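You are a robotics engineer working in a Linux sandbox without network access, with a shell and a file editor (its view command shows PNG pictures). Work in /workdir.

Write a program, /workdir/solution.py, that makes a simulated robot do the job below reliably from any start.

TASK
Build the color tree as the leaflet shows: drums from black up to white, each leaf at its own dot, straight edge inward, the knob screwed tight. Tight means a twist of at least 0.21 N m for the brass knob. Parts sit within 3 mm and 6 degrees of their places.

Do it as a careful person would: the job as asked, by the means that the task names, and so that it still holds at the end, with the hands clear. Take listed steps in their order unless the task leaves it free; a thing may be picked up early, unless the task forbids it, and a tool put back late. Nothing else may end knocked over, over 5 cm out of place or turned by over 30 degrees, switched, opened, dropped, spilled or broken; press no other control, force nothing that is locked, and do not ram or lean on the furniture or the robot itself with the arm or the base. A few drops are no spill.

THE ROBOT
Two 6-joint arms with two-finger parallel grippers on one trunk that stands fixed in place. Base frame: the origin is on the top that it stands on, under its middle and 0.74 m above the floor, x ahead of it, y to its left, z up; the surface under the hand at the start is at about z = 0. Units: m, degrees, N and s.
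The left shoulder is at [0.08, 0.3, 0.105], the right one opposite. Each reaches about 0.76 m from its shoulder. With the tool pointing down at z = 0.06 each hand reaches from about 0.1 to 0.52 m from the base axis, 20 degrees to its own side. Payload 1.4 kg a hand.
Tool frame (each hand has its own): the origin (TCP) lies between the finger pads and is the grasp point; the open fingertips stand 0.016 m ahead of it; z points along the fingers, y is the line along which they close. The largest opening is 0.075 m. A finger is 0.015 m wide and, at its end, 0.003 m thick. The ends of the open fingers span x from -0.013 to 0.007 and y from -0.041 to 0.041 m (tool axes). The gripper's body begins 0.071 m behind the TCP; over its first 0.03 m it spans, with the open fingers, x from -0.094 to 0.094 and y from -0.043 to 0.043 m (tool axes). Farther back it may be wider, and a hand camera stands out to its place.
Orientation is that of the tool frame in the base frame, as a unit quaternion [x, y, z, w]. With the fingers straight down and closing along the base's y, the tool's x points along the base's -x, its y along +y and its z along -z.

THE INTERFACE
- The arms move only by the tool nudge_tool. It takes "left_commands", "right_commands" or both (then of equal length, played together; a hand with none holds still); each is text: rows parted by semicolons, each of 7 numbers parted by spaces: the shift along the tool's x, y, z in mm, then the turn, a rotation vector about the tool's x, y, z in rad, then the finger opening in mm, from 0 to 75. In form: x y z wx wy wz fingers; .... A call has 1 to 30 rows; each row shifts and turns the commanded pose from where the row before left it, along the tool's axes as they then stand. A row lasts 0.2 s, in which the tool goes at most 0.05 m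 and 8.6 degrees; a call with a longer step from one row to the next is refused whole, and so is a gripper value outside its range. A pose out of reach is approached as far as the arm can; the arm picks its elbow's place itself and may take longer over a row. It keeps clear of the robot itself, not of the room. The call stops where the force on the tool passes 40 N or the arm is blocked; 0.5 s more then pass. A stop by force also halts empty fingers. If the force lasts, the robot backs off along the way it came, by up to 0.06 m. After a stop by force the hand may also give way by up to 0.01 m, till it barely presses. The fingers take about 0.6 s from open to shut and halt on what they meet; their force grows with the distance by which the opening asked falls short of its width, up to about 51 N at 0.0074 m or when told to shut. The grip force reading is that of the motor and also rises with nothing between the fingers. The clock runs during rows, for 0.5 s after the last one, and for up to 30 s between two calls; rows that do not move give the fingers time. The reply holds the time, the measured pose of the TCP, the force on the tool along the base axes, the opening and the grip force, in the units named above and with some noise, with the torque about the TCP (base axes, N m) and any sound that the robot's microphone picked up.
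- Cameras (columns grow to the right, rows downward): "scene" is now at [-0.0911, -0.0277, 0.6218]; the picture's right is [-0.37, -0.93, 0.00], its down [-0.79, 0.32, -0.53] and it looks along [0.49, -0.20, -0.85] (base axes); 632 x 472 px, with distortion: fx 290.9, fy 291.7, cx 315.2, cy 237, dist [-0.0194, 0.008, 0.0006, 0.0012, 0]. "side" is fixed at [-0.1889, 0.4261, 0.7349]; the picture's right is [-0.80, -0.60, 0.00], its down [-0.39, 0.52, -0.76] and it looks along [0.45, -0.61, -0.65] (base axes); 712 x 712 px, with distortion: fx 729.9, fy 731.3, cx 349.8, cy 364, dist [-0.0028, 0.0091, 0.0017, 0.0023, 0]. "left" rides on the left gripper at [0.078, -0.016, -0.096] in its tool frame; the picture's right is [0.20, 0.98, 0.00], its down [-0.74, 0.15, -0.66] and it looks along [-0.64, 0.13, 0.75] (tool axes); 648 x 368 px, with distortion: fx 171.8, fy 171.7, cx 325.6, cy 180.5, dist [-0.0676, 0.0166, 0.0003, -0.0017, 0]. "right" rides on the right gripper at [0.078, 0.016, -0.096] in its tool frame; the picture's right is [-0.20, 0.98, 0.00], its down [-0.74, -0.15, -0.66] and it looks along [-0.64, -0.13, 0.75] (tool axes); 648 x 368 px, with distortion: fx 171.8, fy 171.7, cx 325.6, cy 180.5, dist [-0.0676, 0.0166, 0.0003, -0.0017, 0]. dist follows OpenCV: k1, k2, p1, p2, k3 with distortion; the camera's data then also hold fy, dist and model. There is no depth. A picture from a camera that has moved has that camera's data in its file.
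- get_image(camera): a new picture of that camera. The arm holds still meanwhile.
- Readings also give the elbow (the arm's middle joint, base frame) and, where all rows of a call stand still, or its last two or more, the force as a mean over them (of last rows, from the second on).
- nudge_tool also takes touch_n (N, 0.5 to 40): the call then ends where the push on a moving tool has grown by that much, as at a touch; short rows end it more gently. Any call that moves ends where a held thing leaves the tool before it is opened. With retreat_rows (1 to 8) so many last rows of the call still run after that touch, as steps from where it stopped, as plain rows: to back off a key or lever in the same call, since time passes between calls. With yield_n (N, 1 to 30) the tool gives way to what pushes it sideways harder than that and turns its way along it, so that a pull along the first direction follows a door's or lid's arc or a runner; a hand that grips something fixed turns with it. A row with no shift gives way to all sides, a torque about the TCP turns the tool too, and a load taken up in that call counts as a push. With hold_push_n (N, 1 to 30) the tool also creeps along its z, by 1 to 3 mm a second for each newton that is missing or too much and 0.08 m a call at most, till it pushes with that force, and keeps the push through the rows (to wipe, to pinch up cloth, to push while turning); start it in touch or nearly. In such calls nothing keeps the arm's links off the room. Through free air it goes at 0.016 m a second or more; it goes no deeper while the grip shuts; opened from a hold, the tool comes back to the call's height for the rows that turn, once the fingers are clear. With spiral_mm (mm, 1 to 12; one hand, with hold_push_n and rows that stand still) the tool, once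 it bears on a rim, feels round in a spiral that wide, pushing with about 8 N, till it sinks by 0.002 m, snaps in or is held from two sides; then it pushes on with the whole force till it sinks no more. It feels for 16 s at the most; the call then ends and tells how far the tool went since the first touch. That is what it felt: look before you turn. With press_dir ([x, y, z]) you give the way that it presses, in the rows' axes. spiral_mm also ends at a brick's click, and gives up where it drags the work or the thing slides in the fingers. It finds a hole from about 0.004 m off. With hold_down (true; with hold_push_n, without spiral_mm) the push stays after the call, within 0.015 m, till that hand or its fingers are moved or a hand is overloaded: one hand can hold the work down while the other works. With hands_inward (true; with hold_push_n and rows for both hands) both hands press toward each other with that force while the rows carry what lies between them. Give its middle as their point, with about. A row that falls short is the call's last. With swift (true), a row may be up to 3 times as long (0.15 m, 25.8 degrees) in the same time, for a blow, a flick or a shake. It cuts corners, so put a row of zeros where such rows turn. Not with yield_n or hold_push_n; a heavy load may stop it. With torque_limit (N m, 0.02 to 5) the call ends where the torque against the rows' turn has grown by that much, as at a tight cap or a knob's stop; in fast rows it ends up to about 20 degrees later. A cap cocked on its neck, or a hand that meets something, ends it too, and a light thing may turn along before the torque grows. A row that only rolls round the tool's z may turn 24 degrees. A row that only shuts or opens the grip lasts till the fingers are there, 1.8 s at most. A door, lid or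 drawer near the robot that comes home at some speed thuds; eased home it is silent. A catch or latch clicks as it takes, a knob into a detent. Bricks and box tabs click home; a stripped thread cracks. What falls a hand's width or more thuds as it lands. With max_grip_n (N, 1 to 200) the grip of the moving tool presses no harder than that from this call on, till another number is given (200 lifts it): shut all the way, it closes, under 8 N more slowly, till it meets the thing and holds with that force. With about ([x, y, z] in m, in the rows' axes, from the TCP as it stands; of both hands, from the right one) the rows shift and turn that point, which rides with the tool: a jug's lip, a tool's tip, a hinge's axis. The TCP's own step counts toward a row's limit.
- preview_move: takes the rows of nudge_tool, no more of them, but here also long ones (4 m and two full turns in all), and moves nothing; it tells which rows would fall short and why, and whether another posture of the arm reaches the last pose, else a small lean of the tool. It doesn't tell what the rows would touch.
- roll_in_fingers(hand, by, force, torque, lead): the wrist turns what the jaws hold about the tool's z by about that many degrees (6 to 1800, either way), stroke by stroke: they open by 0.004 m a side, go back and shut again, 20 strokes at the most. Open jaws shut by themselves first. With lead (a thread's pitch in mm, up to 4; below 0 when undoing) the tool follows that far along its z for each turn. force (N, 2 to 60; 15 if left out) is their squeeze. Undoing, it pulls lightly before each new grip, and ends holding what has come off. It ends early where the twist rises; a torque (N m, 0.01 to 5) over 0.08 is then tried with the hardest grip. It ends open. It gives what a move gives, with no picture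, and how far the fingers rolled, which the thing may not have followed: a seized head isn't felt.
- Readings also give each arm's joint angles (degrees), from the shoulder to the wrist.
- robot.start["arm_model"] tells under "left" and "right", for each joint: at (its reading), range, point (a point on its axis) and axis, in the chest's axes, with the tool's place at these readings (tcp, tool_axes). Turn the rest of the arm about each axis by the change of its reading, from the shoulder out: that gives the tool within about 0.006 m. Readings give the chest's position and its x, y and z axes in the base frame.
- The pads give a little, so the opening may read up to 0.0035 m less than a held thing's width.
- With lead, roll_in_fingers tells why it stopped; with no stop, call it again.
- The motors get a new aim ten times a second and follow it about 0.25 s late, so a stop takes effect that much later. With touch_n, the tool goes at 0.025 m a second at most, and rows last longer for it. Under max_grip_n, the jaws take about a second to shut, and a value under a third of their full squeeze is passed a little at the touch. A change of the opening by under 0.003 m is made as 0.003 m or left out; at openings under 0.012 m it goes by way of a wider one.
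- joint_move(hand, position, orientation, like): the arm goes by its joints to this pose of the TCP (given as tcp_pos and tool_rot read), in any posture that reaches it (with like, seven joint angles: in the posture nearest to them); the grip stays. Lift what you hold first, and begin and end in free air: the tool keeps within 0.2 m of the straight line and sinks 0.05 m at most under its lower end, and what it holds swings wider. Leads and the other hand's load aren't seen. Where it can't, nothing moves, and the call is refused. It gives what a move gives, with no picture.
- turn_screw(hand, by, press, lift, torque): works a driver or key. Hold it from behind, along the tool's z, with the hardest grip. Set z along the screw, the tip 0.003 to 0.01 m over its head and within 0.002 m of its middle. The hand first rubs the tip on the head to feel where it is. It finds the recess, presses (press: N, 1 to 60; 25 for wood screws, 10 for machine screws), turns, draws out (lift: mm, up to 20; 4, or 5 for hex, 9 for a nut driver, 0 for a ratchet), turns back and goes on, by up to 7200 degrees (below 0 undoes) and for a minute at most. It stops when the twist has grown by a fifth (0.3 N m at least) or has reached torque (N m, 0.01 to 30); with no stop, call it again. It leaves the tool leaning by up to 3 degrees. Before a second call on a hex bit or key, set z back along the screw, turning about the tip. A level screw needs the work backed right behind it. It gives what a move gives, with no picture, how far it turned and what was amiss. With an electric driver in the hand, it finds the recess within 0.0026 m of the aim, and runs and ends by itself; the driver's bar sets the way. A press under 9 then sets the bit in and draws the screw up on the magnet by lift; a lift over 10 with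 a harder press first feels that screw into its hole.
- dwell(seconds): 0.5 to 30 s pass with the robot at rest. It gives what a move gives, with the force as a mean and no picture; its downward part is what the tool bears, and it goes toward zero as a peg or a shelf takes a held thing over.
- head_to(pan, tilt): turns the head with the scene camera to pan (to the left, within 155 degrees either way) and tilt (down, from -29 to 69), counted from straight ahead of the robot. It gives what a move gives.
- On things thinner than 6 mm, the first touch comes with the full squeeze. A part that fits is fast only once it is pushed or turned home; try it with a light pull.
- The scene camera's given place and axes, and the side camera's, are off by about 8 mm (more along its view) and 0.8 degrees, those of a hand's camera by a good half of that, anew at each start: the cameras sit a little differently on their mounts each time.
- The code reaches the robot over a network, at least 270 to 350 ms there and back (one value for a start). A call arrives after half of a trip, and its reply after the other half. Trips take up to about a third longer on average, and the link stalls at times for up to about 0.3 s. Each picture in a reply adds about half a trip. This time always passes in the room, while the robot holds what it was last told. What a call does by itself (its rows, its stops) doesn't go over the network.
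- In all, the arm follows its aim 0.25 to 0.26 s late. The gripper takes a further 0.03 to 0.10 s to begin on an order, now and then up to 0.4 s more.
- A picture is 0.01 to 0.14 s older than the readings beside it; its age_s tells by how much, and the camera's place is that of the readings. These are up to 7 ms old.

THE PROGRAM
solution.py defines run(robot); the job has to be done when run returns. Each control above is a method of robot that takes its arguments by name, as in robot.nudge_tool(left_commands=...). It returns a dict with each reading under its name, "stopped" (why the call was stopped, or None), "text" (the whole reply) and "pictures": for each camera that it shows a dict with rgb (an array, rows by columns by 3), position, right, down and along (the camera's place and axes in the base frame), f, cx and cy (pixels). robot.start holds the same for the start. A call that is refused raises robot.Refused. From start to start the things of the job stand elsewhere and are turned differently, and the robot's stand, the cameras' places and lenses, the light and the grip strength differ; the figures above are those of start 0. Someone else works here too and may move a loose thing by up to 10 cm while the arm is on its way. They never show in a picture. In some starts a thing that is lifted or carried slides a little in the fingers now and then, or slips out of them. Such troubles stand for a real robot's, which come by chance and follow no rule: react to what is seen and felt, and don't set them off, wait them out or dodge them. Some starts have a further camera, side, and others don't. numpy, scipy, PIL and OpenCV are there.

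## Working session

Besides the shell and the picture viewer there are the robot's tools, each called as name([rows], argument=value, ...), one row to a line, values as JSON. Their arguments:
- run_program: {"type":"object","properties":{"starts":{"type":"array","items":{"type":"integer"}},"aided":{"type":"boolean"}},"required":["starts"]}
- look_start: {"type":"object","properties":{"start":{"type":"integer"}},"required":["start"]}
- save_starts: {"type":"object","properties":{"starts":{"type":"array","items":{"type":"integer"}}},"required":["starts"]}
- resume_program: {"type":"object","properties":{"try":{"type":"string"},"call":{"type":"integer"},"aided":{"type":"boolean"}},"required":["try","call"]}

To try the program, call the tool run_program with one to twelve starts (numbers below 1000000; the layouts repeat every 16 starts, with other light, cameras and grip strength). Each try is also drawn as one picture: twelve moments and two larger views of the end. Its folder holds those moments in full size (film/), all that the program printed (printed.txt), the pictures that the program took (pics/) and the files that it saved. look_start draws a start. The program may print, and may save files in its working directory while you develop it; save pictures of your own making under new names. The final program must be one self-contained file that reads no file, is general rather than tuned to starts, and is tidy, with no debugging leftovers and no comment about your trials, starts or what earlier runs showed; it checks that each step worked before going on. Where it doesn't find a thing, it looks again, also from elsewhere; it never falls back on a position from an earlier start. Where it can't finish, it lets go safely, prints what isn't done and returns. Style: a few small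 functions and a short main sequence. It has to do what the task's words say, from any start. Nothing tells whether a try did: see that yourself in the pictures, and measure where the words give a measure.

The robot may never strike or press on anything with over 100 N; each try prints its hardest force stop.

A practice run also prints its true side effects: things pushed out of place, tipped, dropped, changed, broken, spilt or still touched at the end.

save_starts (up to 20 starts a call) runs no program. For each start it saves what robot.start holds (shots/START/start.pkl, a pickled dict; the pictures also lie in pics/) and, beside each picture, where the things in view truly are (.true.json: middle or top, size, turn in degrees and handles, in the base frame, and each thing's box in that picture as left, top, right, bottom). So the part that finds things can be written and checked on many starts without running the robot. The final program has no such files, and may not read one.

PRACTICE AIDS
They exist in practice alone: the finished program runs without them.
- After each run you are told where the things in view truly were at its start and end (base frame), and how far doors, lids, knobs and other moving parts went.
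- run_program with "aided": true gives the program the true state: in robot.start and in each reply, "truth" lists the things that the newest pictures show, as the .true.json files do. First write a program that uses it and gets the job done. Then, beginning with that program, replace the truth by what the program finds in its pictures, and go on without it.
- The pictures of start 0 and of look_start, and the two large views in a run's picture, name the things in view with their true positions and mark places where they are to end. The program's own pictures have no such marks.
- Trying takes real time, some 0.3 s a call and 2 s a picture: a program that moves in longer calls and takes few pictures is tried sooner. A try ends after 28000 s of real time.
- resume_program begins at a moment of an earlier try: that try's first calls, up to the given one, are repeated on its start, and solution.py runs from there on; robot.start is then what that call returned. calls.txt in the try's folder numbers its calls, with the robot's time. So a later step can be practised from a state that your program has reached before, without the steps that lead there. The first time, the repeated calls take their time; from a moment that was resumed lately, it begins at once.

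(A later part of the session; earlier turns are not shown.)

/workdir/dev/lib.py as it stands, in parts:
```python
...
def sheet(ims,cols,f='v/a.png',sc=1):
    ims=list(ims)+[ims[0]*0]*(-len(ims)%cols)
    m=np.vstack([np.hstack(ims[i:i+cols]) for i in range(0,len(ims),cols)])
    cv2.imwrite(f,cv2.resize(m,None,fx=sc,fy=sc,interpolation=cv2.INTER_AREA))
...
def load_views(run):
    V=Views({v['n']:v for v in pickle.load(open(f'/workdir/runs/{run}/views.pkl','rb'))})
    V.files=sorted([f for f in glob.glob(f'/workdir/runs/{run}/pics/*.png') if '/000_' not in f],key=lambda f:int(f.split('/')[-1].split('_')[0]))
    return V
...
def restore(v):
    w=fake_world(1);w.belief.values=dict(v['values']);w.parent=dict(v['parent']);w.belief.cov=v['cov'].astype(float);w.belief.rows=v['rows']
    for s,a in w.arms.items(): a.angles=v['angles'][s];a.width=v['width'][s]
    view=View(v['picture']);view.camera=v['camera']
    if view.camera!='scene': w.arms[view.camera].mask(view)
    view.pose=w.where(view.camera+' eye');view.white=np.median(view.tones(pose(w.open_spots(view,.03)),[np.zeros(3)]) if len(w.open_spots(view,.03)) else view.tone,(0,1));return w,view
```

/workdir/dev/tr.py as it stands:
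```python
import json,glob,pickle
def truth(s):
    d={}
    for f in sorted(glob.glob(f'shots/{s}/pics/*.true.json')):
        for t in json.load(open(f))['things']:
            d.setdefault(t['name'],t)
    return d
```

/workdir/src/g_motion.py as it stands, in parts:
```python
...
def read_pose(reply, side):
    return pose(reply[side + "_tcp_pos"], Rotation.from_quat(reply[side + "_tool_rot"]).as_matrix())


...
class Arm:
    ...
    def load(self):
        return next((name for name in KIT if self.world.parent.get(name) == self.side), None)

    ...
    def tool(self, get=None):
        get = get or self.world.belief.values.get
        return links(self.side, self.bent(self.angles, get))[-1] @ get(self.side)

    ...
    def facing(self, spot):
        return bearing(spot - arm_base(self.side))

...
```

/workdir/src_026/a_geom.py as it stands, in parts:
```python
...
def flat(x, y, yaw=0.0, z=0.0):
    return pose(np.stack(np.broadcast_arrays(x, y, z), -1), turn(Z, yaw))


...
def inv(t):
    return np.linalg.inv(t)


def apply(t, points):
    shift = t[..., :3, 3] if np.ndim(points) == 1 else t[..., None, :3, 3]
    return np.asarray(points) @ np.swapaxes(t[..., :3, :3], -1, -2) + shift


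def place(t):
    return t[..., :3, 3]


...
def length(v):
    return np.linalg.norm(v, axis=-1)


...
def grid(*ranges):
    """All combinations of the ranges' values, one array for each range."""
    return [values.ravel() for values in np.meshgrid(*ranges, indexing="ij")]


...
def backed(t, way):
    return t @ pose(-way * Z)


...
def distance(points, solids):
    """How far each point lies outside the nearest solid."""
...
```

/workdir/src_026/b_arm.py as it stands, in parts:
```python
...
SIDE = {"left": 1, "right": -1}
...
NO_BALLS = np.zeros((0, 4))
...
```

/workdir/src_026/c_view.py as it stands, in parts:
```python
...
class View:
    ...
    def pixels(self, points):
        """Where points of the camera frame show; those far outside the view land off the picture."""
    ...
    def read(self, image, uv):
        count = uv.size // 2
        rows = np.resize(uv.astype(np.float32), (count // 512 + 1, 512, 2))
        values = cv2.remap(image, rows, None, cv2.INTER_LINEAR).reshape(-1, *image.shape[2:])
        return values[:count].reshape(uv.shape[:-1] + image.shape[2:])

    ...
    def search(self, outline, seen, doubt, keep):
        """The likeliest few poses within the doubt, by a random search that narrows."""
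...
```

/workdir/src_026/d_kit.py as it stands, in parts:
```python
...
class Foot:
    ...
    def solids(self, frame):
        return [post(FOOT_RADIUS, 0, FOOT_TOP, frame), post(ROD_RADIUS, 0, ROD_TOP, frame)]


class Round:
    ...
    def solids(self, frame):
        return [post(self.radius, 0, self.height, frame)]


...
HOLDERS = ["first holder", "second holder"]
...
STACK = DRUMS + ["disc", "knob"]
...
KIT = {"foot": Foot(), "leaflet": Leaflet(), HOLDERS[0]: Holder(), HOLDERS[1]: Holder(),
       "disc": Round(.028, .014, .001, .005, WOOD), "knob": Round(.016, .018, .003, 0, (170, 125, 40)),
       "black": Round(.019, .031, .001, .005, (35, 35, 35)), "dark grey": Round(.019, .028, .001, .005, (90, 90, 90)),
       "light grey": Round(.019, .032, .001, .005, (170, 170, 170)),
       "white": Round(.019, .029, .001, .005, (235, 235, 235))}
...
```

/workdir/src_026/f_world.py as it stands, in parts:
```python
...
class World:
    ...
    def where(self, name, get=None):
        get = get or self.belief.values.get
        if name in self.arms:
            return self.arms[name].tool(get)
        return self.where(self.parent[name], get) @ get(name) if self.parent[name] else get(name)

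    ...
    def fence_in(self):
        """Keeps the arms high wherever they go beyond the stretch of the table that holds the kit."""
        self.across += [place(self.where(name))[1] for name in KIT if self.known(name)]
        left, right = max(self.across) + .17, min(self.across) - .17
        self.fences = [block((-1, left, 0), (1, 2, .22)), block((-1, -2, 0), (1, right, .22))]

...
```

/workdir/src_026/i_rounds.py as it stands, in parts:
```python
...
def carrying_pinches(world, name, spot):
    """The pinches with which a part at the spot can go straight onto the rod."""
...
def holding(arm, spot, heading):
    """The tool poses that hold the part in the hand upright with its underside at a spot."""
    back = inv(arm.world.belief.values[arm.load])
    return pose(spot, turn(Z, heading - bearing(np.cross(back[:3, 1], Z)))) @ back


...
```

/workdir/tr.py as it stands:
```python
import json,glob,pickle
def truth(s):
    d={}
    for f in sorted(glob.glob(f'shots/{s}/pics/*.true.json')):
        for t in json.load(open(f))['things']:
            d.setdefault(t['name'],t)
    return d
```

View /workdir/v/a.png

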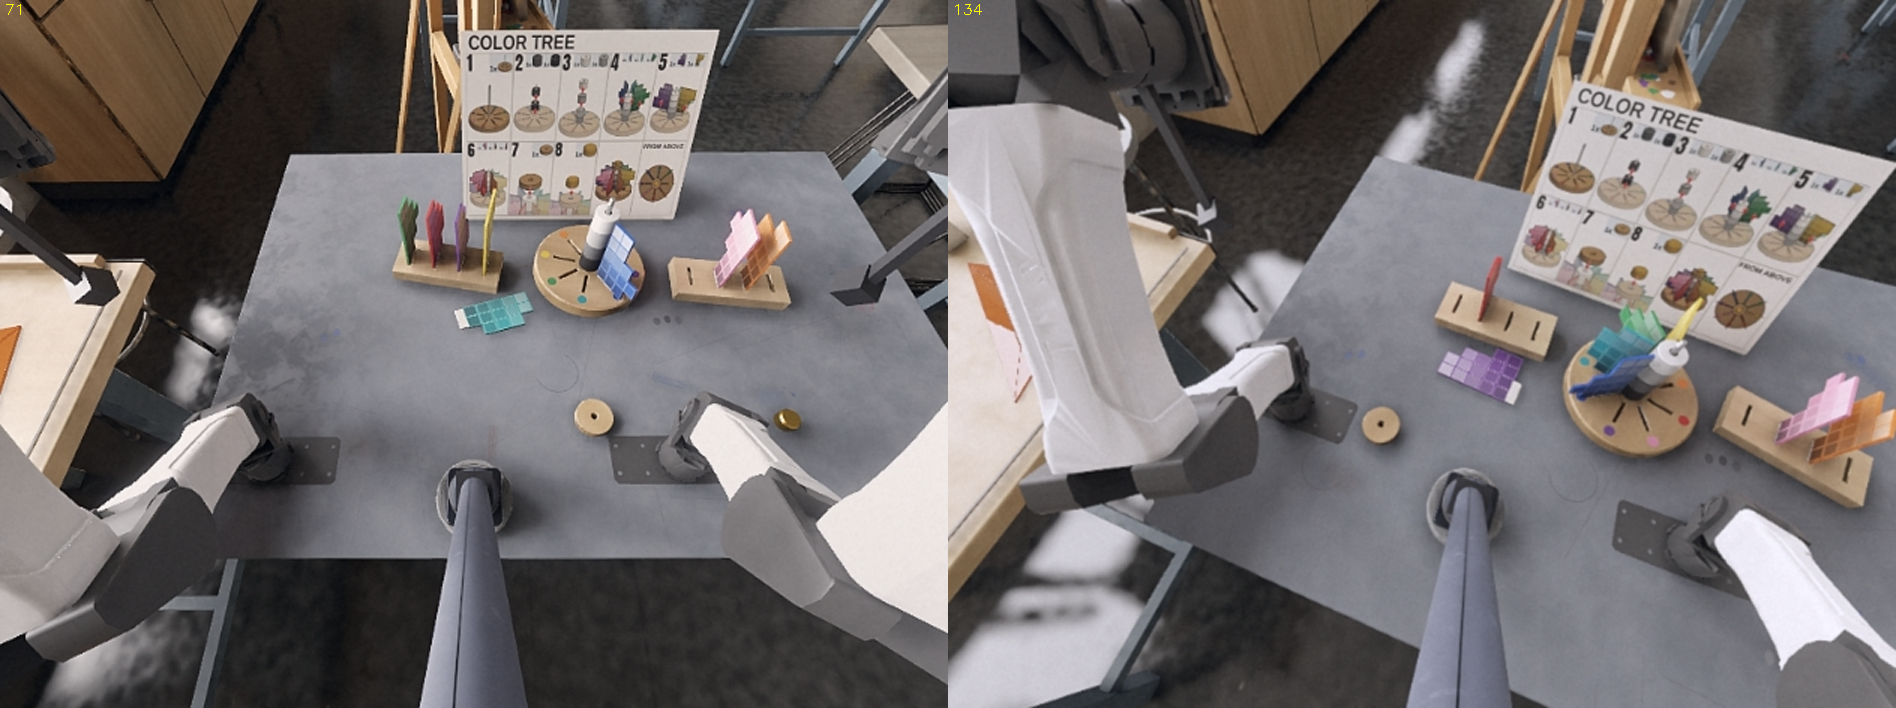

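```bash
cd /workdir && grep -B1 -A3 -H "left the tool" runs/*/log.txt | grep -E "left the tool|TROUBLE|at \[|find" | cut -c1-170 | head -60; ls runs | wc -l; ls runs | sed 's/_.*//' | uniq -c | tail -12
```

```text
runs/019_start14/log.txt-[1864s c693]      left at [303. 152. 190.] err [ 19.7 -16.1  14.8] 33.3 F [0.1 0.4 0.1] M [-0.05, -0.01, -0.02] w 0.000 45.500
runs/019_start14/log.txt:[1864s c693]   ! left [] stopped in row 13 (left hand): the held thing left the tool; the commanded pose is now the measured one
runs/019_start14/log.txt-[1864s c693] TROUBLE the knob slipped out of the fingers
runs/019_start14/log.txt-[1866s c694]      left at [303. 152. 190.] err [-0.2  0.3 -0.2] 0.1 F [0.8 0.5 0.8] M [-0.02, -0.06, 0.0] w 0.015 0.100
runs/019_start14/log.txt-[1868s c695]      left at [282. 176. 224.] err [-1.3  2.9 -6.7] 2.1 F [ 0.7 -0.1 -0.9] M [0.0, 0.0, 0.03] w 0.015 0.100
runs/019_start2/log.txt-[1769s c670]      right at [ 402. -159.  189.] err [18.7  5.2 12.4] 53.8 F [1.3 1.2 2.2] M [0.04, -0.01, 0.04] w 0.000 42.100
runs/019_start2/log.txt:[1769s c670]   ! right [] stopped in row 9 (right hand): the held thing left the tool; the commanded pose is now the measured one
runs/019_start2/log.txt-[1769s c670] TROUBLE the knob slipped out of the fingers
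runs/019_start2/log.txt-[1771s c671]      right at [ 404. -157.  190.] err [1.4 2.  1.1] 0.5 F [-0.7  0.3 -0.5] M [-0.02, -0.02, 0.02] w 0.015 0.200
runs/019_start2/log.txt-[1773s c672]      right at [ 381. -170.  225.] err [ 0.2  1.7 -6.7] 1.0 F [ 0.6  0.  -1.7] M [0.02, -0.03, -0.03] w 0.015 0.100
runs/023_start66/log.txt-[3659s c1297]      right at [ 307. -162.  177.] err [-25.2  -4.7   3.1] 20.0 F [ 0.5  0.8 -0.6] M [0.03, 0.04, 0.02] w 0.000 41.800
runs/023_start66/log.txt:[3659s c1297]   ! right [] stopped in row 16 (right hand): the held thing left the tool; the comm
runs/023_start66/log.txt-[3663s c1298]      right at [ 313. -161.  178.] err [-21.4  -3.5  -0.4] 4.4 F [-5.3 -1.2  3.5] M [0.03, -0.02, 0.01] w 0.000 42.500
runs/023_start66/log.txt-[3665s c1299]      right at [ 314. -175.  180.] err [-20.  -16.8   2.2] 4.7 F [-4.4 -2.2  5.3] M [0.07, -0.01, 0.07] w 0.045 0.000
runs/023_start66/log.txt-[3671s c1300]      right at [ 342. -164.  177.] err [4.8 0.3 0.1] 1.0 F [ 1.6 -0.5  0.9] M [0.01, 0.04, -0.01] w 0.045 0.100
runs/025_start67/log.txt-[1692s c669]      right at [ 185. -326.   67.] err [-1.6 -0.8 -3.5] 0.5 F [-1.3 -1.8 -0.9] M [-0.04, 0.0, 0.02] w 0.000 40.600
runs/025_start67/log.txt:[1692s c669]   ! right [] stopped in row 4 (right hand): the held thing left the tool; the comma
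runs/025_start67/log.txt-[1692s c669] TROUBLE the knob slipped out of the fingers
runs/025_start67/log.txt-[1694s c670]      right at [ 186. -326.   67.] err [ 0.8 -0.2 -0.2] 0.0 F [ 0.2  0.  -0.2] M [0.01, -0.01, 0.0] w 0.015 0.200
runs/025_start67/log.txt-[1696s c671]      right at [ 188. -314.  112.] err [-0.6 -2.1 -2.3] 0.5 F [-1.2  0.5 -0.6] M [-0.02, -0.01, 0.02] w 0.015 0.100
runs/025_start70/log.txt-[1357s c552]      right at [ 170. -152.   67.] err [-4.6 -5.1 10.9] 10.3 F [-0.4 -1.1  1.1] M [0.01, -0.04, -0.02] w 0.000 43.100
runs/025_start70/log.txt:[1357s c552]   ! right [] stopped in row 24 (right hand): the held thing left the tool; the comm
runs/025_start70/log.txt-[1357s c552] TROUBLE the knob slipped out of the fingers
runs/025_start70/log.txt-[1357s c553]   find knob 0.23 next -0.43 [ 198. -146.    0.] -155.000
runs/025_start72/log.txt-[1419s c581]      left at [203. 324.  70.] err [-0.3 -2.  -3.5] 0.5 F [-0.1  0.4 -0.9] M [-0.04, -0.04, -0.02] w 0.000 40.400
runs/025_start72/log.txt:[1419s c581]   ! left [] stopped in row 4 (left hand): the held thing left the tool; the comman
runs/025_start72/log.txt-[1419s c581] TROUBLE the disc slipped out of the fingers
runs/025_start72/log.txt-[1419s c582]   find disc 0.10 next -0.27 [198. 325.   0.] -121.000
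runs/025_start72/log.txt-[1496s c615]      right at [ 302. -354.  135.] err [  54.9 -249.6  -88.4] 140.0 F [-0.9  0.5 -0.6] M [-0.02, 0.0, -0.03] w 0.000 40.100
runs/025_start72/log.txt:[1496s c615]   ! right [] stopped in row 11 (right hand): the held thing left the tool; the comm
runs/025_start72/log.txt-[1496s c615] TROUBLE the knob slipped out of the fingers
runs/025_start72/log.txt-[1496s c616]   find knob 0.42 next -0.26 [ 309. -365.    0.] 89.000
runs/026_start85/log.txt-[536s c202]      left at [295. -10. 196.] err [ -3.6 156.6  73. ] 39.5 F [-0.7  1.2 -2.8] M [-0.02, -0.06, 0.0] w 0.000 44.400
runs/026_start85/log.txt:[536s c202]   ! left [] stopped in row 9 (left hand): the held thing left the tool; the comman
runs/026_start85/log.txt-[540s c203]      left at [231. 362. 380.] err [ 1.6  0.8 -2. ] 0.3 F [ 0.1 -1.8 -0.9] M [-0.01, -0.02, 0.09] w 0.000 44.500
runs/026_start95/log.txt-[1062s c404]      right at [208.   4. 175.] err [-20.7 -78.8 -24. ] 87.6 F [-0.7  0.1 -0.4] M [-0.02, -0.03, 0.0] w 0.000 40.700
runs/026_start95/log.txt:[1062s c404]   ! right [] stopped in row 6 (right hand): the held thing left the tool; the comma
runs/026_start95/log.txt-[1063s c405]      left at [229. 365. 381.] err [-0.7  3.7 -0.3] 1.1 F [-0.2  0.4  0.2] M [0.01, 0.01, 0.02] w 0.020 0.000
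runs/026_start95/log.txt-[1067s c406]      right at [ 228. -360.  380.] err [-1.7  1.4 -1.3] 0.9 F [-0.4 -1.1  0.7] M [-0.02, 0.01, 0.07] w 0.000 41.200
91
      8 014
      1 016
      1 017
      1 018
     11 019
      1 020
      2 021
     10 022
     10 023
      1 024
     12 025
     11 026
```

```bash
cd /workdir && cat > dev/t54.py <<'E'
from lib import *
im=cv2.imread('start0/pics/000_side.png');
p=pickle.load(open('shots/0/start.pkl','rb')) if os.path.exists('shots/0/start.pkl') else None
ims=[]
for n in (0,1,2,3,4,5,6,7):
    f=f'shots/{n}/start.pkl'
    if not os.path.exists(f): continue
    s=pickle.load(open(f,'rb'))
    if 'side' not in s['pictures']: continue
    v=View(s['pictures']['side'])
    for h in SIDE:
        T=read_pose(s,h);uv=v.pixels(apply(inv(v.pose),place(backed(T,.02))))
        if (uv>50).all() and (uv<660).all():
            ims.append(cv2.resize(cv2.getRectSubPix((255*(s['pictures']['side']['rgb'][...,::-1]/255)**.6).astype(np.uint8),(100,100),tuple(map(float,uv))),None,fx=5,fy=5,interpolation=cv2.INTER_CUBIC))
sheet(ims[:6],3)
E
python3 dev/t54.py
```

```text
(no output)
```

View /workdir/v/a.png

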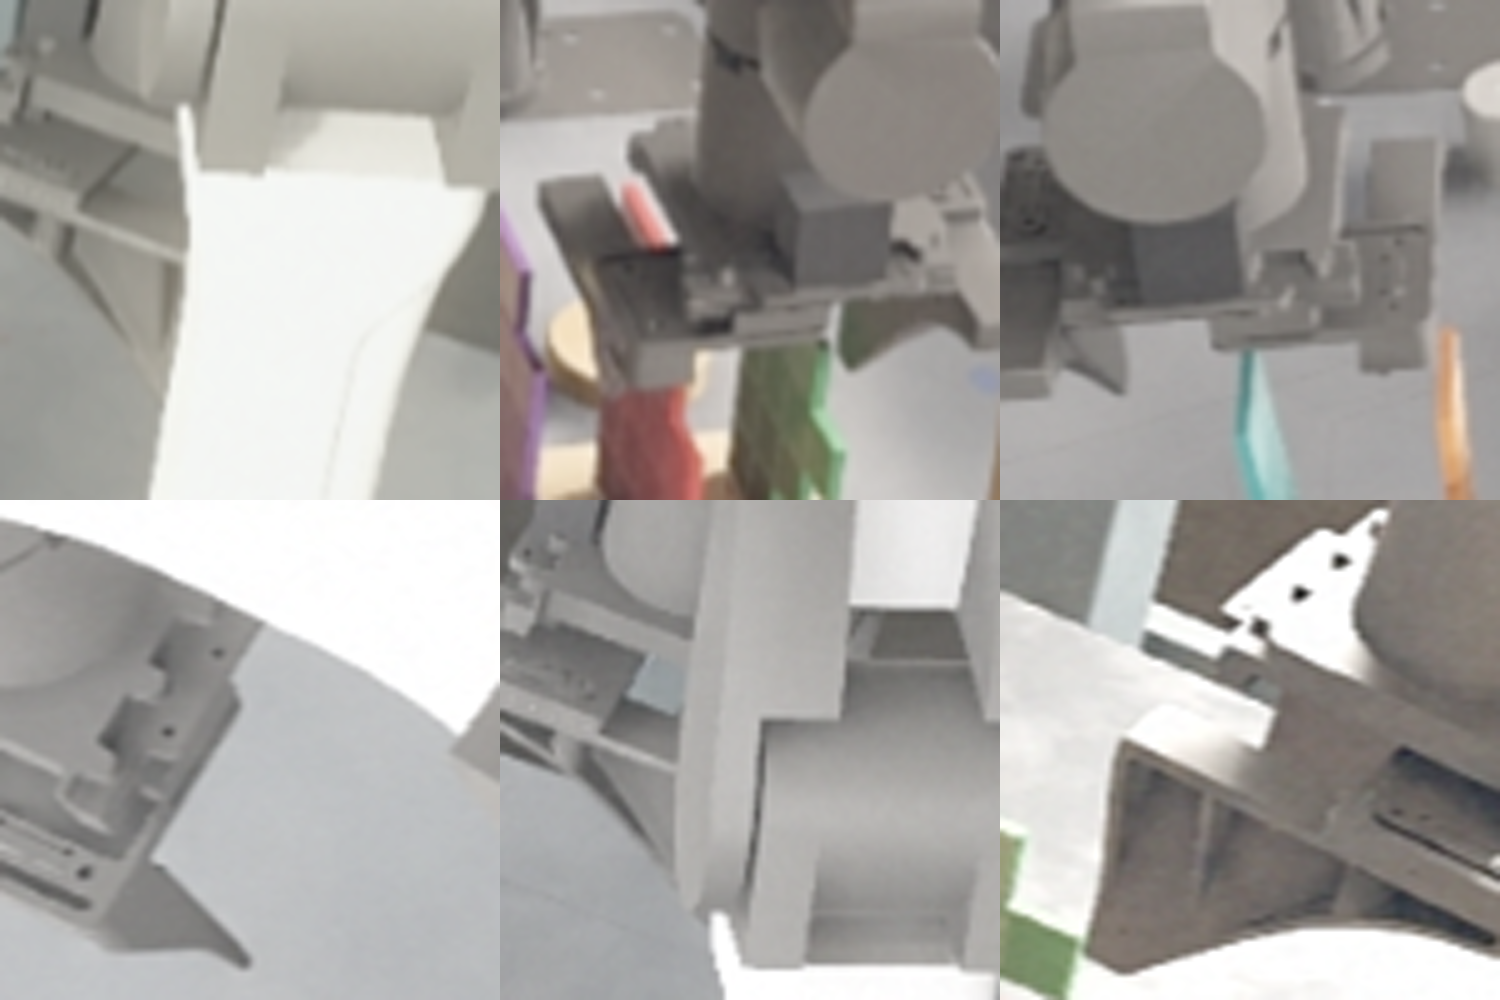

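```bash
cd /workdir; cat dev/full.py; cat dev/t37.py; cat dev/smoke.py | head -60
```

```text
run=guarded(run)
from lib import *
import re
# how a held thing truly moved in the hand between looks by that hand's camera (believed tool, true thing)
for f in sorted(glob.glob(f'runs/{sys.argv[1]}*/views.pkl')):
    V=pickle.load(open(f,'rb'));out=[];prev={}
    L=open(f.replace('views.pkl','log.txt')).read().split('\n')
    for l in L:
        m=re.search(r'fit #(\d+) (\d+) ([lr]) ([a-z ]+) ([\d.]+)/(\d+) (BAD)? ?inn \[(.*?)\]',l)
        if not m: continue
        v=V[int(m[2])-1];name=m[4]
        if v['parent'].get(name)==v['camera']:
            inn=np.array(m[8].split(),float)
            if length(inn[:3])>2.6 or length(inn[3:])>3.5 or m[7]: out.append(f"#{m[1]} {name} {m[5]}{m[7] or ''} {inn.round().astype(int)}")
    print(f.split('/')[1][4:],'; '.join(out))
"""kinematic fake robot: runs the whole program with perfect perception, to catch plain bugs.  smoke.py LAYOUT..."""
from lib import *
class Rob:
    class Refused(Exception): pass
    def __init__(s,n):
        s.start=pickle.load(open(f'/workdir/shots/{n}/start.pkl','rb'));s.t=0;s.strokes=0
        s.pose={h:read_pose(s.start,h) for h in SIDE};s.w={h:.075 for h in SIDE}
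        s.mount={h:inv(s.pose[h])@View(s.start['pictures'][h]).given for h in SIDE}
    def reply(s,stopped=None):
        r=dict(stopped=stopped,text='',time_s=s.t)
        for h in SIDE:
            r|={h+'_tcp_pos':place(s.pose[h]),h+'_tool_rot':Rotation.from_matrix(s.pose[h][:3,:3]).as_quat(),h+'_gripper_width':s.w[h],h+'_contact_force':[0,0,0],h+'_moment':[0,0,.5*(W[0].wound>2100 and 0<s.w[h]<.04)],h+'_grip_force':0}
        return r
    def nudge_tool(s,left_commands=None,right_commands=None,torque_limit=None,**k):
        h='left' if left_commands else 'right';rows=np.array([[float(x) for x in r.split()] for r in (left_commands or right_commands).split(';')])
        assert len(rows)<=30 and length(rows[:,:3]).max()<=50 and length(rows[:,3:6]).max()<=np.radians(8.6) and rows[:,6].min()>=0 and rows[:,6].max()<=75,(length(rows[:,:3]).max(),length(rows[:,3:6]).max())
        stopped=None
        if torque_limit:
            s.strokes+=1
            if s.strokes>5: rows=rows[:2];stopped='torque grew'
        for r in rows: s.pose[h]=s.pose[h]@motion(np.r_[r[:3]/1000,r[3:6]]);s.t+=.2
        s.t+=1
        if rows[-1,6]>0: s.w[h]=rows[-1,6]/1000;s.shut=getattr(s,'shut',{})|{h:False}
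        elif not s.shut.get(h):
            s.shut[h]=True;w=W[0];tip=place(w.arms[h].tool())
            c={n:length(apply(w.where(n),Z*KIT[n].height/2)-tip) for n in STACK if w.known(n)}|{'rod':length(apply(w.where('foot'),Z*(ROD_TOP-.005))-tip)-(.0 if s.w[h]<.031 and s.w[h]>.029 else -1)}
            n=min(c,key=c.get);s.w[h]=.003 if min(abs(s.w[h]-LEAF_OPENING),abs(s.w[h]-.02))<1e-4 else .008 if n=='rod' else 2*KIT[n].radius-.0015
        return s.reply(stopped)
    def preview_move(s,**k): return dict(text='every row is in reach')
    def head_to(s,**k): return s.reply()
    def get_image(s,camera):
        p=dict(s.start['pictures'][camera])
        if camera in SIDE:
            T=s.pose[camera]@s.mount[camera];p|=dict(position=T[:3,3],right=T[:3,0],down=T[:3,1],along=T[:3,2])
        s.t+=.5
        return dict(pictures={camera:p})
W=[None];_init=World.__init__
def init(self,robot): W[0]=self;_init(self,robot)
World.__init__=init
def fit(view,outline,where,doubt,keep=4): return Fit(inv(view.pose)@where,inv(spread(.5,.3)),np.zeros(6),.6,50,30)
View.fit=fit
def debug_fit(*a): pass
def debug_end(*a): pass
def debug_look(world,view,reply): view.truth={};DBG['calls']+=1
for n in map(int,sys.argv[1:]):
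    ref=Rob(n);w0=World(ref);seed(w0,LAYOUTS[n%16],0);w0.add('leaflet',flat(*LEAFLETS[n%16]),spread(3,1))
    def chances(world,view,name):
        if name in DRUMS: world.shade[name]=DRUMS.index(name)
        return w0.where(name)[None],np.ones(1)
    def hue_votes(world,view): return np.array([[h==k for k in HUES] for h in ['green','red','purple','yellow','blue','pink','orange','teal']],float)
    import lib;lib.__dict__.update(chances=chances,hue_votes=hue_votes,debug_fit=debug_fit,debug_end=debug_end,debug_look=debug_look)
    t=time.process_time();rob=Rob(n);DBG['calls']=0
    run(rob);print('layout',n,'robot time',round(rob.t),'cpu',round(time.process_time()-t))
```

```bash
cd /workdir && cat > dev/t55.py <<'E'
from lib import *
import re
rows={}
for f in sorted(glob.glob('runs/02[56]*/views.pkl')):
    V=pickle.load(open(f,'rb'));last={}
    for v in V:
        for n in STACK:
            if v['parent'].get(n) in SIDE: last[n]=v['values'][n]
    for n,T in last.items(): rows.setdefault(n,[]).append((apply(T,Z*KIT[n].height/2)[1]*1000,np.degrees(T[1,2])))
for n,r in rows.items():
    r=np.array(r);print(n,'y',np.sort(r[:,0]).round(1));print('    tilt',np.sort(r[:,1]).round(1))
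c={}
for f in sorted(glob.glob('runs/02[56]*/log.txt')):
    L=open(f).read().split('\n')
    for i,l in enumerate(L):
        m=re.search(r'\] low ([a-z ]+) \[',l)
        if m:
            ms=[]
            for k in L[i+1:i+12]:
                q=re.search(r'fit #\d+ \d+ ([lrs]) '+m[1]+r' ([\d.]+)/(\d+) (BAD)?',k)
                if q:
                    ms.append(q[1]+q[2][1:]+'/'+q[3])
                    if not q[4]: break
            c.setdefault(m[1],[]).append('>'.join(ms))
for n in c: print(n,' '.join(c[n]))
E
python3 dev/t55.py | cut -c1-400
cat > dev/t56.py <<'E'
from lib import *
V=load_views('026_start90');w,view=restore(V[20]);arm=w.arms['right'];name='black'
w.fences=[];w.across=[-.28,.28];w.fence_in()
print({n:(place(w.where(n))[:2]*1000).round() for n in ['foot',*HOLDERS,*STACK]})
spots = place(flat(*grid(np.arange(.05, .42, .03), np.arange(-.51, .52, .03))))
spots = spots[distance(spots, w.solids([name])) > .05];opening=.057
for spot in spots[np.argsort(length(spots - place(arm.tool())))][:90]:
    poses = holding(arm, spot + .001 * Z, arm.facing(spot) + np.array([0, 20, -20, 40, -40, 60, -60,80,-80,100,-100]))
    ease = np.minimum(arm.ease(poses, opening, [name], NO_BALLS), arm.ease(backed(poses, .04), opening))
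    if ease.max()>0: print(spot[:2],ease.round(1),[round(p[0],2) for p in carrying_pinches(w,name,spot)[:1]])
E
python3 dev/t56.py | head -50
```

```text
black y [-0.1 -0.1 -0.1 -0.  -0.   0.   0.1  0.1  0.2  0.2  0.2  0.2  0.2  0.2  0.3  0.3  0.3  0.3  0.3  0.4  0.5  0.5  0.6]
    tilt [-1.  -0.4 -0.3 -0.1 -0.1 -0.1 -0.   0.   0.1  0.1  0.3  0.4  0.4  0.5  0.5  0.6  0.7  0.7  0.7  0.9  1.   1.   1.1]
dark grey y [-0.1 -0.1 -0.  -0.   0.   0.1  0.1  0.1  0.1  0.1  0.2  0.2  0.2  0.3  0.3  0.3  0.4  0.4  0.4  0.4  0.4  0.4  0.5]
    tilt [-1.1 -0.9 -0.8 -0.6 -0.5 -0.5 -0.4 -0.4 -0.3 -0.3 -0.3 -0.2 -0.1 -0.1 -0.   0.   0.1  0.3  0.5  0.5  0.5  0.6  0.9]
light grey y [-0.2 -0.   0.   0.   0.1  0.1  0.1  0.1  0.1  0.2  0.2  0.2  0.2  0.2  0.2  0.2  0.3  0.4  0.4  0.4  0.4  0.5  5.1]
    tilt [-0.4 -0.1 -0.   0.1  0.1  0.1  0.2  0.2  0.2  0.3  0.3  0.4  0.4  0.4  0.5  0.7  0.7  0.7  0.9  0.9  1.1  1.2  1.3]
white y [0.  0.1 0.1 0.1 0.1 0.1 0.1 0.2 0.2 0.2 0.2 0.2 0.2 0.2 0.3 0.3 0.3 0.3 0.3 0.3 0.4 0.5]
    tilt [-0.7 -0.6 -0.3 -0.3 -0.1 -0.1 -0.1 -0.1  0.   0.   0.1  0.1  0.2  0.2  0.3  0.3  0.3  0.4  0.5  0.5  0.7  0.9]
disc y [-0.1 -0.1 -0.   0.   0.   0.1  0.1  0.1  0.2  0.2  0.3  0.3  0.3  0.3  0.3  0.3  0.3  0.3  0.5]
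    tilt [-0.9 -0.7 -0.5 -0.3 -0.3 -0.2 -0.1 -0.1 -0.1 -0.   0.1  0.2  0.4  0.4  0.6  0.8  0.9  0.9  1.1]
knob y [-0.2 -0.1 -0.1 -0.1 -0.  -0.   0.   0.   0.1  0.2  0.3  0.3  0.3  0.4  0.4  0.4  0.4  0.4  0.6]
    tilt [-0.5 -0.5 -0.3 -0.2 -0.1 -0.1 -0.1 -0.  -0.  -0.   0.1  0.1  0.1  0.2  0.3  0.3  0.4  0.4  0.7]
black r.40/50 l.57/23 l.46/26 r.50/30 l.49/23 r.44/27 r.49/61 l.56/15 r.41/61 l.50/23 l.43/50 l.44/33 r.38/35 l.54/16 r.37/60 r.44/32 l.47/21 r.43/60 r.43/14>s.14/62>s.15/62 r.42/61 l.49/49 l.47/48 r.38/59
dark grey r.36/53 r.33/58 r.35/43 r.47/45 l.43/47 l.45/50 r.33/59 l.45/35 l.43/48 l.36/53 r.40/58 r.30/48 r.36/46 r.39/41 r.34/58 r.36/52 l.41/45 r.32/58 r.39/58 r.40/59 r.41/58 r.31/47 l.41/55
light grey r.48/61 l.39/61 l.44/61 r.50/60 l.40/59 r.50/60 r.39/60 l.45/52 r.48/61 r.48/60 r.47/60 l.36/61 r.41/60 r.47/60 r.43/60 l.42/60 r.52/59 r.43/59 r.46/61 r.44/60 l.43/61 r.43/59
white r.46/59 l.42/60 r.52/58 r.47/58 r.42/58 r.48/58 r.47/58 r.50/59 l.49/59 r.44/58 l.49/58 l.43/59 r.44/58 r.50/58 r.43/58 r.47/57 r.49/57 l.43/59 r.51/59 l.53/57 l.42/57 l.40/58
disc r.32/55 l.35/54 l.26/55 r.23/55 l.21/53 r.36/55 r.27/53 r.29/55 r.27/54 l.22/55 l.32/54 l.30/55 r.28/54 r.26/55 l.28/54 l.30/55 r.33/54 l.34/54 l.30/54
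knob r.40/48 r.33/49 r.33/48 r.24/48 l.33/49 r.45/48 r.34/48 r.24/48 r.39/49 r.30/48 r.33/49 l.30/48 r.28/48 r.25/48 r.27/48 r.36/49 r.36/49 r.33/48 l.37/48
{'foot': array([ 240., -190.]), 'first holder': array([ 385., -415.]), 'second holder': array([298.,  77.]), 'black': array([ 127., -416.]), 'dark grey': array([182.,  71.]), 'light grey': array([ 258., -526.]), 'white': array([104., -15.]), 'disc': array([106., 163.]), 'knob': array([ 386., -554.])}
[ 0.14 -0.42] [ 0.2  0.2  0.1  0.3 -0.4  0.2 -0.9 -0.3 -1.3 -0.8 -1.3] []
[ 0.14 -0.45] [ 1.   1.   1.   0.8  0.9  0.3  0.4 -0.  -0.  -0.5 -0.7] [np.float64(0.82)]
[ 0.11 -0.45] [ 0.9  0.4  1.   0.   0.7 -0.4  0.2 -0.7 -0.4 -0.8 -0.8] []
[ 0.17 -0.42] [ 1.   1.   0.7  1.   0.3  1.  -0.2  1.  -0.8  0.5 -0.8] [np.float64(1.02)]
[ 0.17 -0.45] [ 0.9  1.   0.7  0.6  1.   0.9  0.9  1.   0.3  0.7 -0.5] [np.float64(1.23)]
[ 0.17 -0.39] [ 0.8  0.9  0.4  1.  -0.3  1.  -0.8  0.8 -0.8  0.2 -1.2] [np.float64(0.84)]
[ 0.08 -0.45] [ 1.   0.6  0.9  0.2  0.4 -0.5 -0.1 -0.8 -0.7 -1.  -1.2] []
[ 0.14 -0.48] [0.8 0.9 0.9 1.  1.  1.  1.  0.8 1.  0.1 0.6] [np.float64(1.68)]
[ 0.11 -0.48] [ 0.9  1.   1.   1.   1.   0.9  1.   0.1  1.  -0.2  0.3] [np.float64(1.38)]
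[ 0.2  -0.42] [ 0.9  0.9  1.   0.8  0.9  0.9  0.9  1.   0.2  1.  -0.3] [np.float64(1.66)]
[ 0.17 -0.48] [0.2 0.6 0.5 0.6 1.  0.2 1.  0.5 1.  1.  0.8] [np.float64(1.71)]
[ 0.17 -0.36] [ 0.2 -0.   0.6  0.2 -0.2  0.5 -0.7  0.5 -1.2 -0.2 -1.2] []
[ 0.2  -0.45] [0.7 0.2 0.3 0.3 0.2 0.9 0.6 1.  1.  1.  0.6] [np.float64(1.85)]
[ 0.2  -0.39] [ 1.   0.9  1.   0.8  1.   1.   0.6  1.   0.1  1.  -0.7] [np.float64(1.63)]
[ 0.08 -0.48] [ 0.9  1.   1.   1.   1.   0.9  1.   0.3  0.6 -0.4  0.1] [np.float64(1.22)]
[ 0.05 -0.45] [ 1.   0.8  0.6  0.4  0.2 -0.2 -0.5 -0.8 -0.8 -1.2 -0.9] []
[ 0.14 -0.51] [0.6 0.7 0.7 0.9 1.  1.  1.  0.9 1.  0.9 1. ] [np.float64(1.85)]
[ 0.11 -0.51] [0.7 0.8 0.8 1.  1.  1.  1.  1.  1.  1.  1. ] [np.float64(1.82)]
[ 0.2  -0.48] [ 0.2  0.3 -0.1  0.1 -0.2 -0.3  0.2  0.1  0.6  0.4  0.9] [np.float64(1.9)]
[ 0.2  -0.36] [ 1.   0.8  1.   0.8  1.   0.5  0.8  0.4  0.2  0.6 -0.6] [np.float64(1.24)]
[ 0.17 -0.51] [0.4 0.1 0.6 0.3 0.9 0.5 1.  0.1 1.  0.2 1. ] [np.float64(1.92)]
[ 0.17 -0.33] [-0.2 -0.5  0.3 -0.5  0.3  0.  -0.4 -0.1 -0.9 -0.6 -1.2] []
[ 0.05 -0.48] [ 0.9  1.   1.   1.   1.   1.   1.   0.6  0.3  0.1 -0.3] [np.float64(1.11)]
[ 0.23 -0.42] [ 0.1 -0.6  0.6 -0.6  1.  -0.5  0.6  0.3  0.6  1.   1. ] [np.float64(1.85)]
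[ 0.08 -0.51] [0.7 0.8 0.8 1.  1.  1.  1.  1.  1.  1.  1. ] [np.float64(1.85)]
[ 0.23 -0.45] [ 0.1 -0.4  0.3 -0.5  0.2 -0.6  0.1 -0.   0.2  1.   0.6] [np.float64(1.85)]
[ 0.23 -0.39] [-0.2 -0.6  0.6 -0.6  1.  -0.3  1.   1.   1.   1.   0.5] [np.float64(1.74)]
[ 0.23 -0.36] [-0.4 -0.6  0.2 -0.6  1.   0.5  1.   0.4  1.   0.5  0.2] [np.float64(1.69)]
[ 0.05 -0.51] [0.7 0.8 0.8 1.  1.  1.  1.  1.  1.  1.  1. ] [np.float64(1.85)]
[ 0.26 -0.42] [-0.9 -1.4 -0.7 -1.2  0.5 -1.4  1.  -1.   0.5  0.5  0.4] [np.float64(1.85)]
[ 0.26 -0.45] [-1.  -1.2 -0.1 -1.5  0.1 -1.3  0.3 -1.3  0.1 -0.  -0.1] [np.float64(1.95)]
[ 0.26 -0.39] [-1.1 -1.5 -0.9 -1.4  0.2 -1.6  1.   0.2  1.   1.   1. ] [np.float64(1.82)]
[ 0.26 -0.36] [-1.3 -1.5 -1.  -1.4 -0.4  0.1  1.   0.5  1.   0.5  1. ] [np.float64(1.74)]
[ 0.29 -0.42] [-1.7 -2.  -1.6 -1.8 -0.5 -1.6  0.5 -1.7  0.8 -0.5  0.5] [np.float64(1.98)]
[ 0.29 -0.45] [-1.7 -1.6 -0.9 -2.2  0.1 -1.5  0.1 -1.6  0.5 -1.1  0.1] [np.float64(1.98)]
[ 0.29 -0.39] [-1.6 -2.3 -1.7 -1.5 -1.3 -1.7  0.2 -0.9  0.7  0.2  1. ] [np.float64(1.88)]
[ 0.29 -0.36] [-1.9 -2.  -1.6 -1.4 -1.7 -0.9 -0.3 -0.2  0.7  0.3  0.9] [np.float64(1.88)]
[ 0.08 -0.15] [-0.9 -1.5  0.5 -1.5  0.1 -1.5 -0.6 -0.7 -0.8 -1.2 -1. ] [np.float64(1.08)]
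[ 0.05 -0.15] [-2.3 -2.3 -1.2 -2.4  0.3 -0.7 -0.2 -0.8 -0.8 -0.9 -1.2] []
[ 0.38 -0.27] [-0.9 -1.  -1.3 -0.2 -1.6  0.6 -2.2  0.1 -1.8  0.2 -1.7] [np.float64(1.66)]
[ 0.08 -0.12] [-1.5 -2.6  0.2 -2.5  0.6 -2.8  0.5 -1.5  0.3  0.  -0.4] [np.float64(1.79)]
[ 0.05 -0.12] [-3.3 -3.1 -2.1 -3.8 -0.4 -2.2  0.5 -0.4  0.5 -0.2  0. ] [np.float64(1.49)]
[ 0.11 -0.09] [ 0.1 -1.1 -0.  -2.6 -0.  -2.7  0.4 -2.9  0.4 -1.9  0.4] [np.float64(1.68)]
[ 0.08 -0.09] [-1.6 -3.3 -0.8 -3.4  0.1 -3.4  0.1 -2.9  0.4 -1.4  0.6] [np.float64(1.47)]
[ 0.41 -0.15] [-3.6 -3.3 -3.3 -1.7 -1.7 -0.4 -1.5  0.6 -0.9  0.6  0.1] [np.float64(1.87)]
[ 0.41 -0.12] [-4.1 -3.8 -3.8 -2.9 -2.8 -0.7 -1.3 -0.7 -0.8 -0.7  0.1] [np.float64(1.88)]
[ 0.38 -0.09] [-3.6 -3.4 -3.3 -1.8 -1.8 -1.2 -0.4 -2.   0.6 -1.6  0.8] [np.float64(1.81)]
[ 0.41 -0.09] [-4.7 -4.4 -4.4 -3.4 -3.4 -1.2 -1.2 -1.3 -0.6 -1.3  0.2] [np.float64(1.85)]
[ 0.38 -0.06] [-4.4 -4.  -4.  -3.1 -3.1 -1.3 -0.8 -1.5  0.2 -2.2  0.5] [np.float64(1.85)]
```

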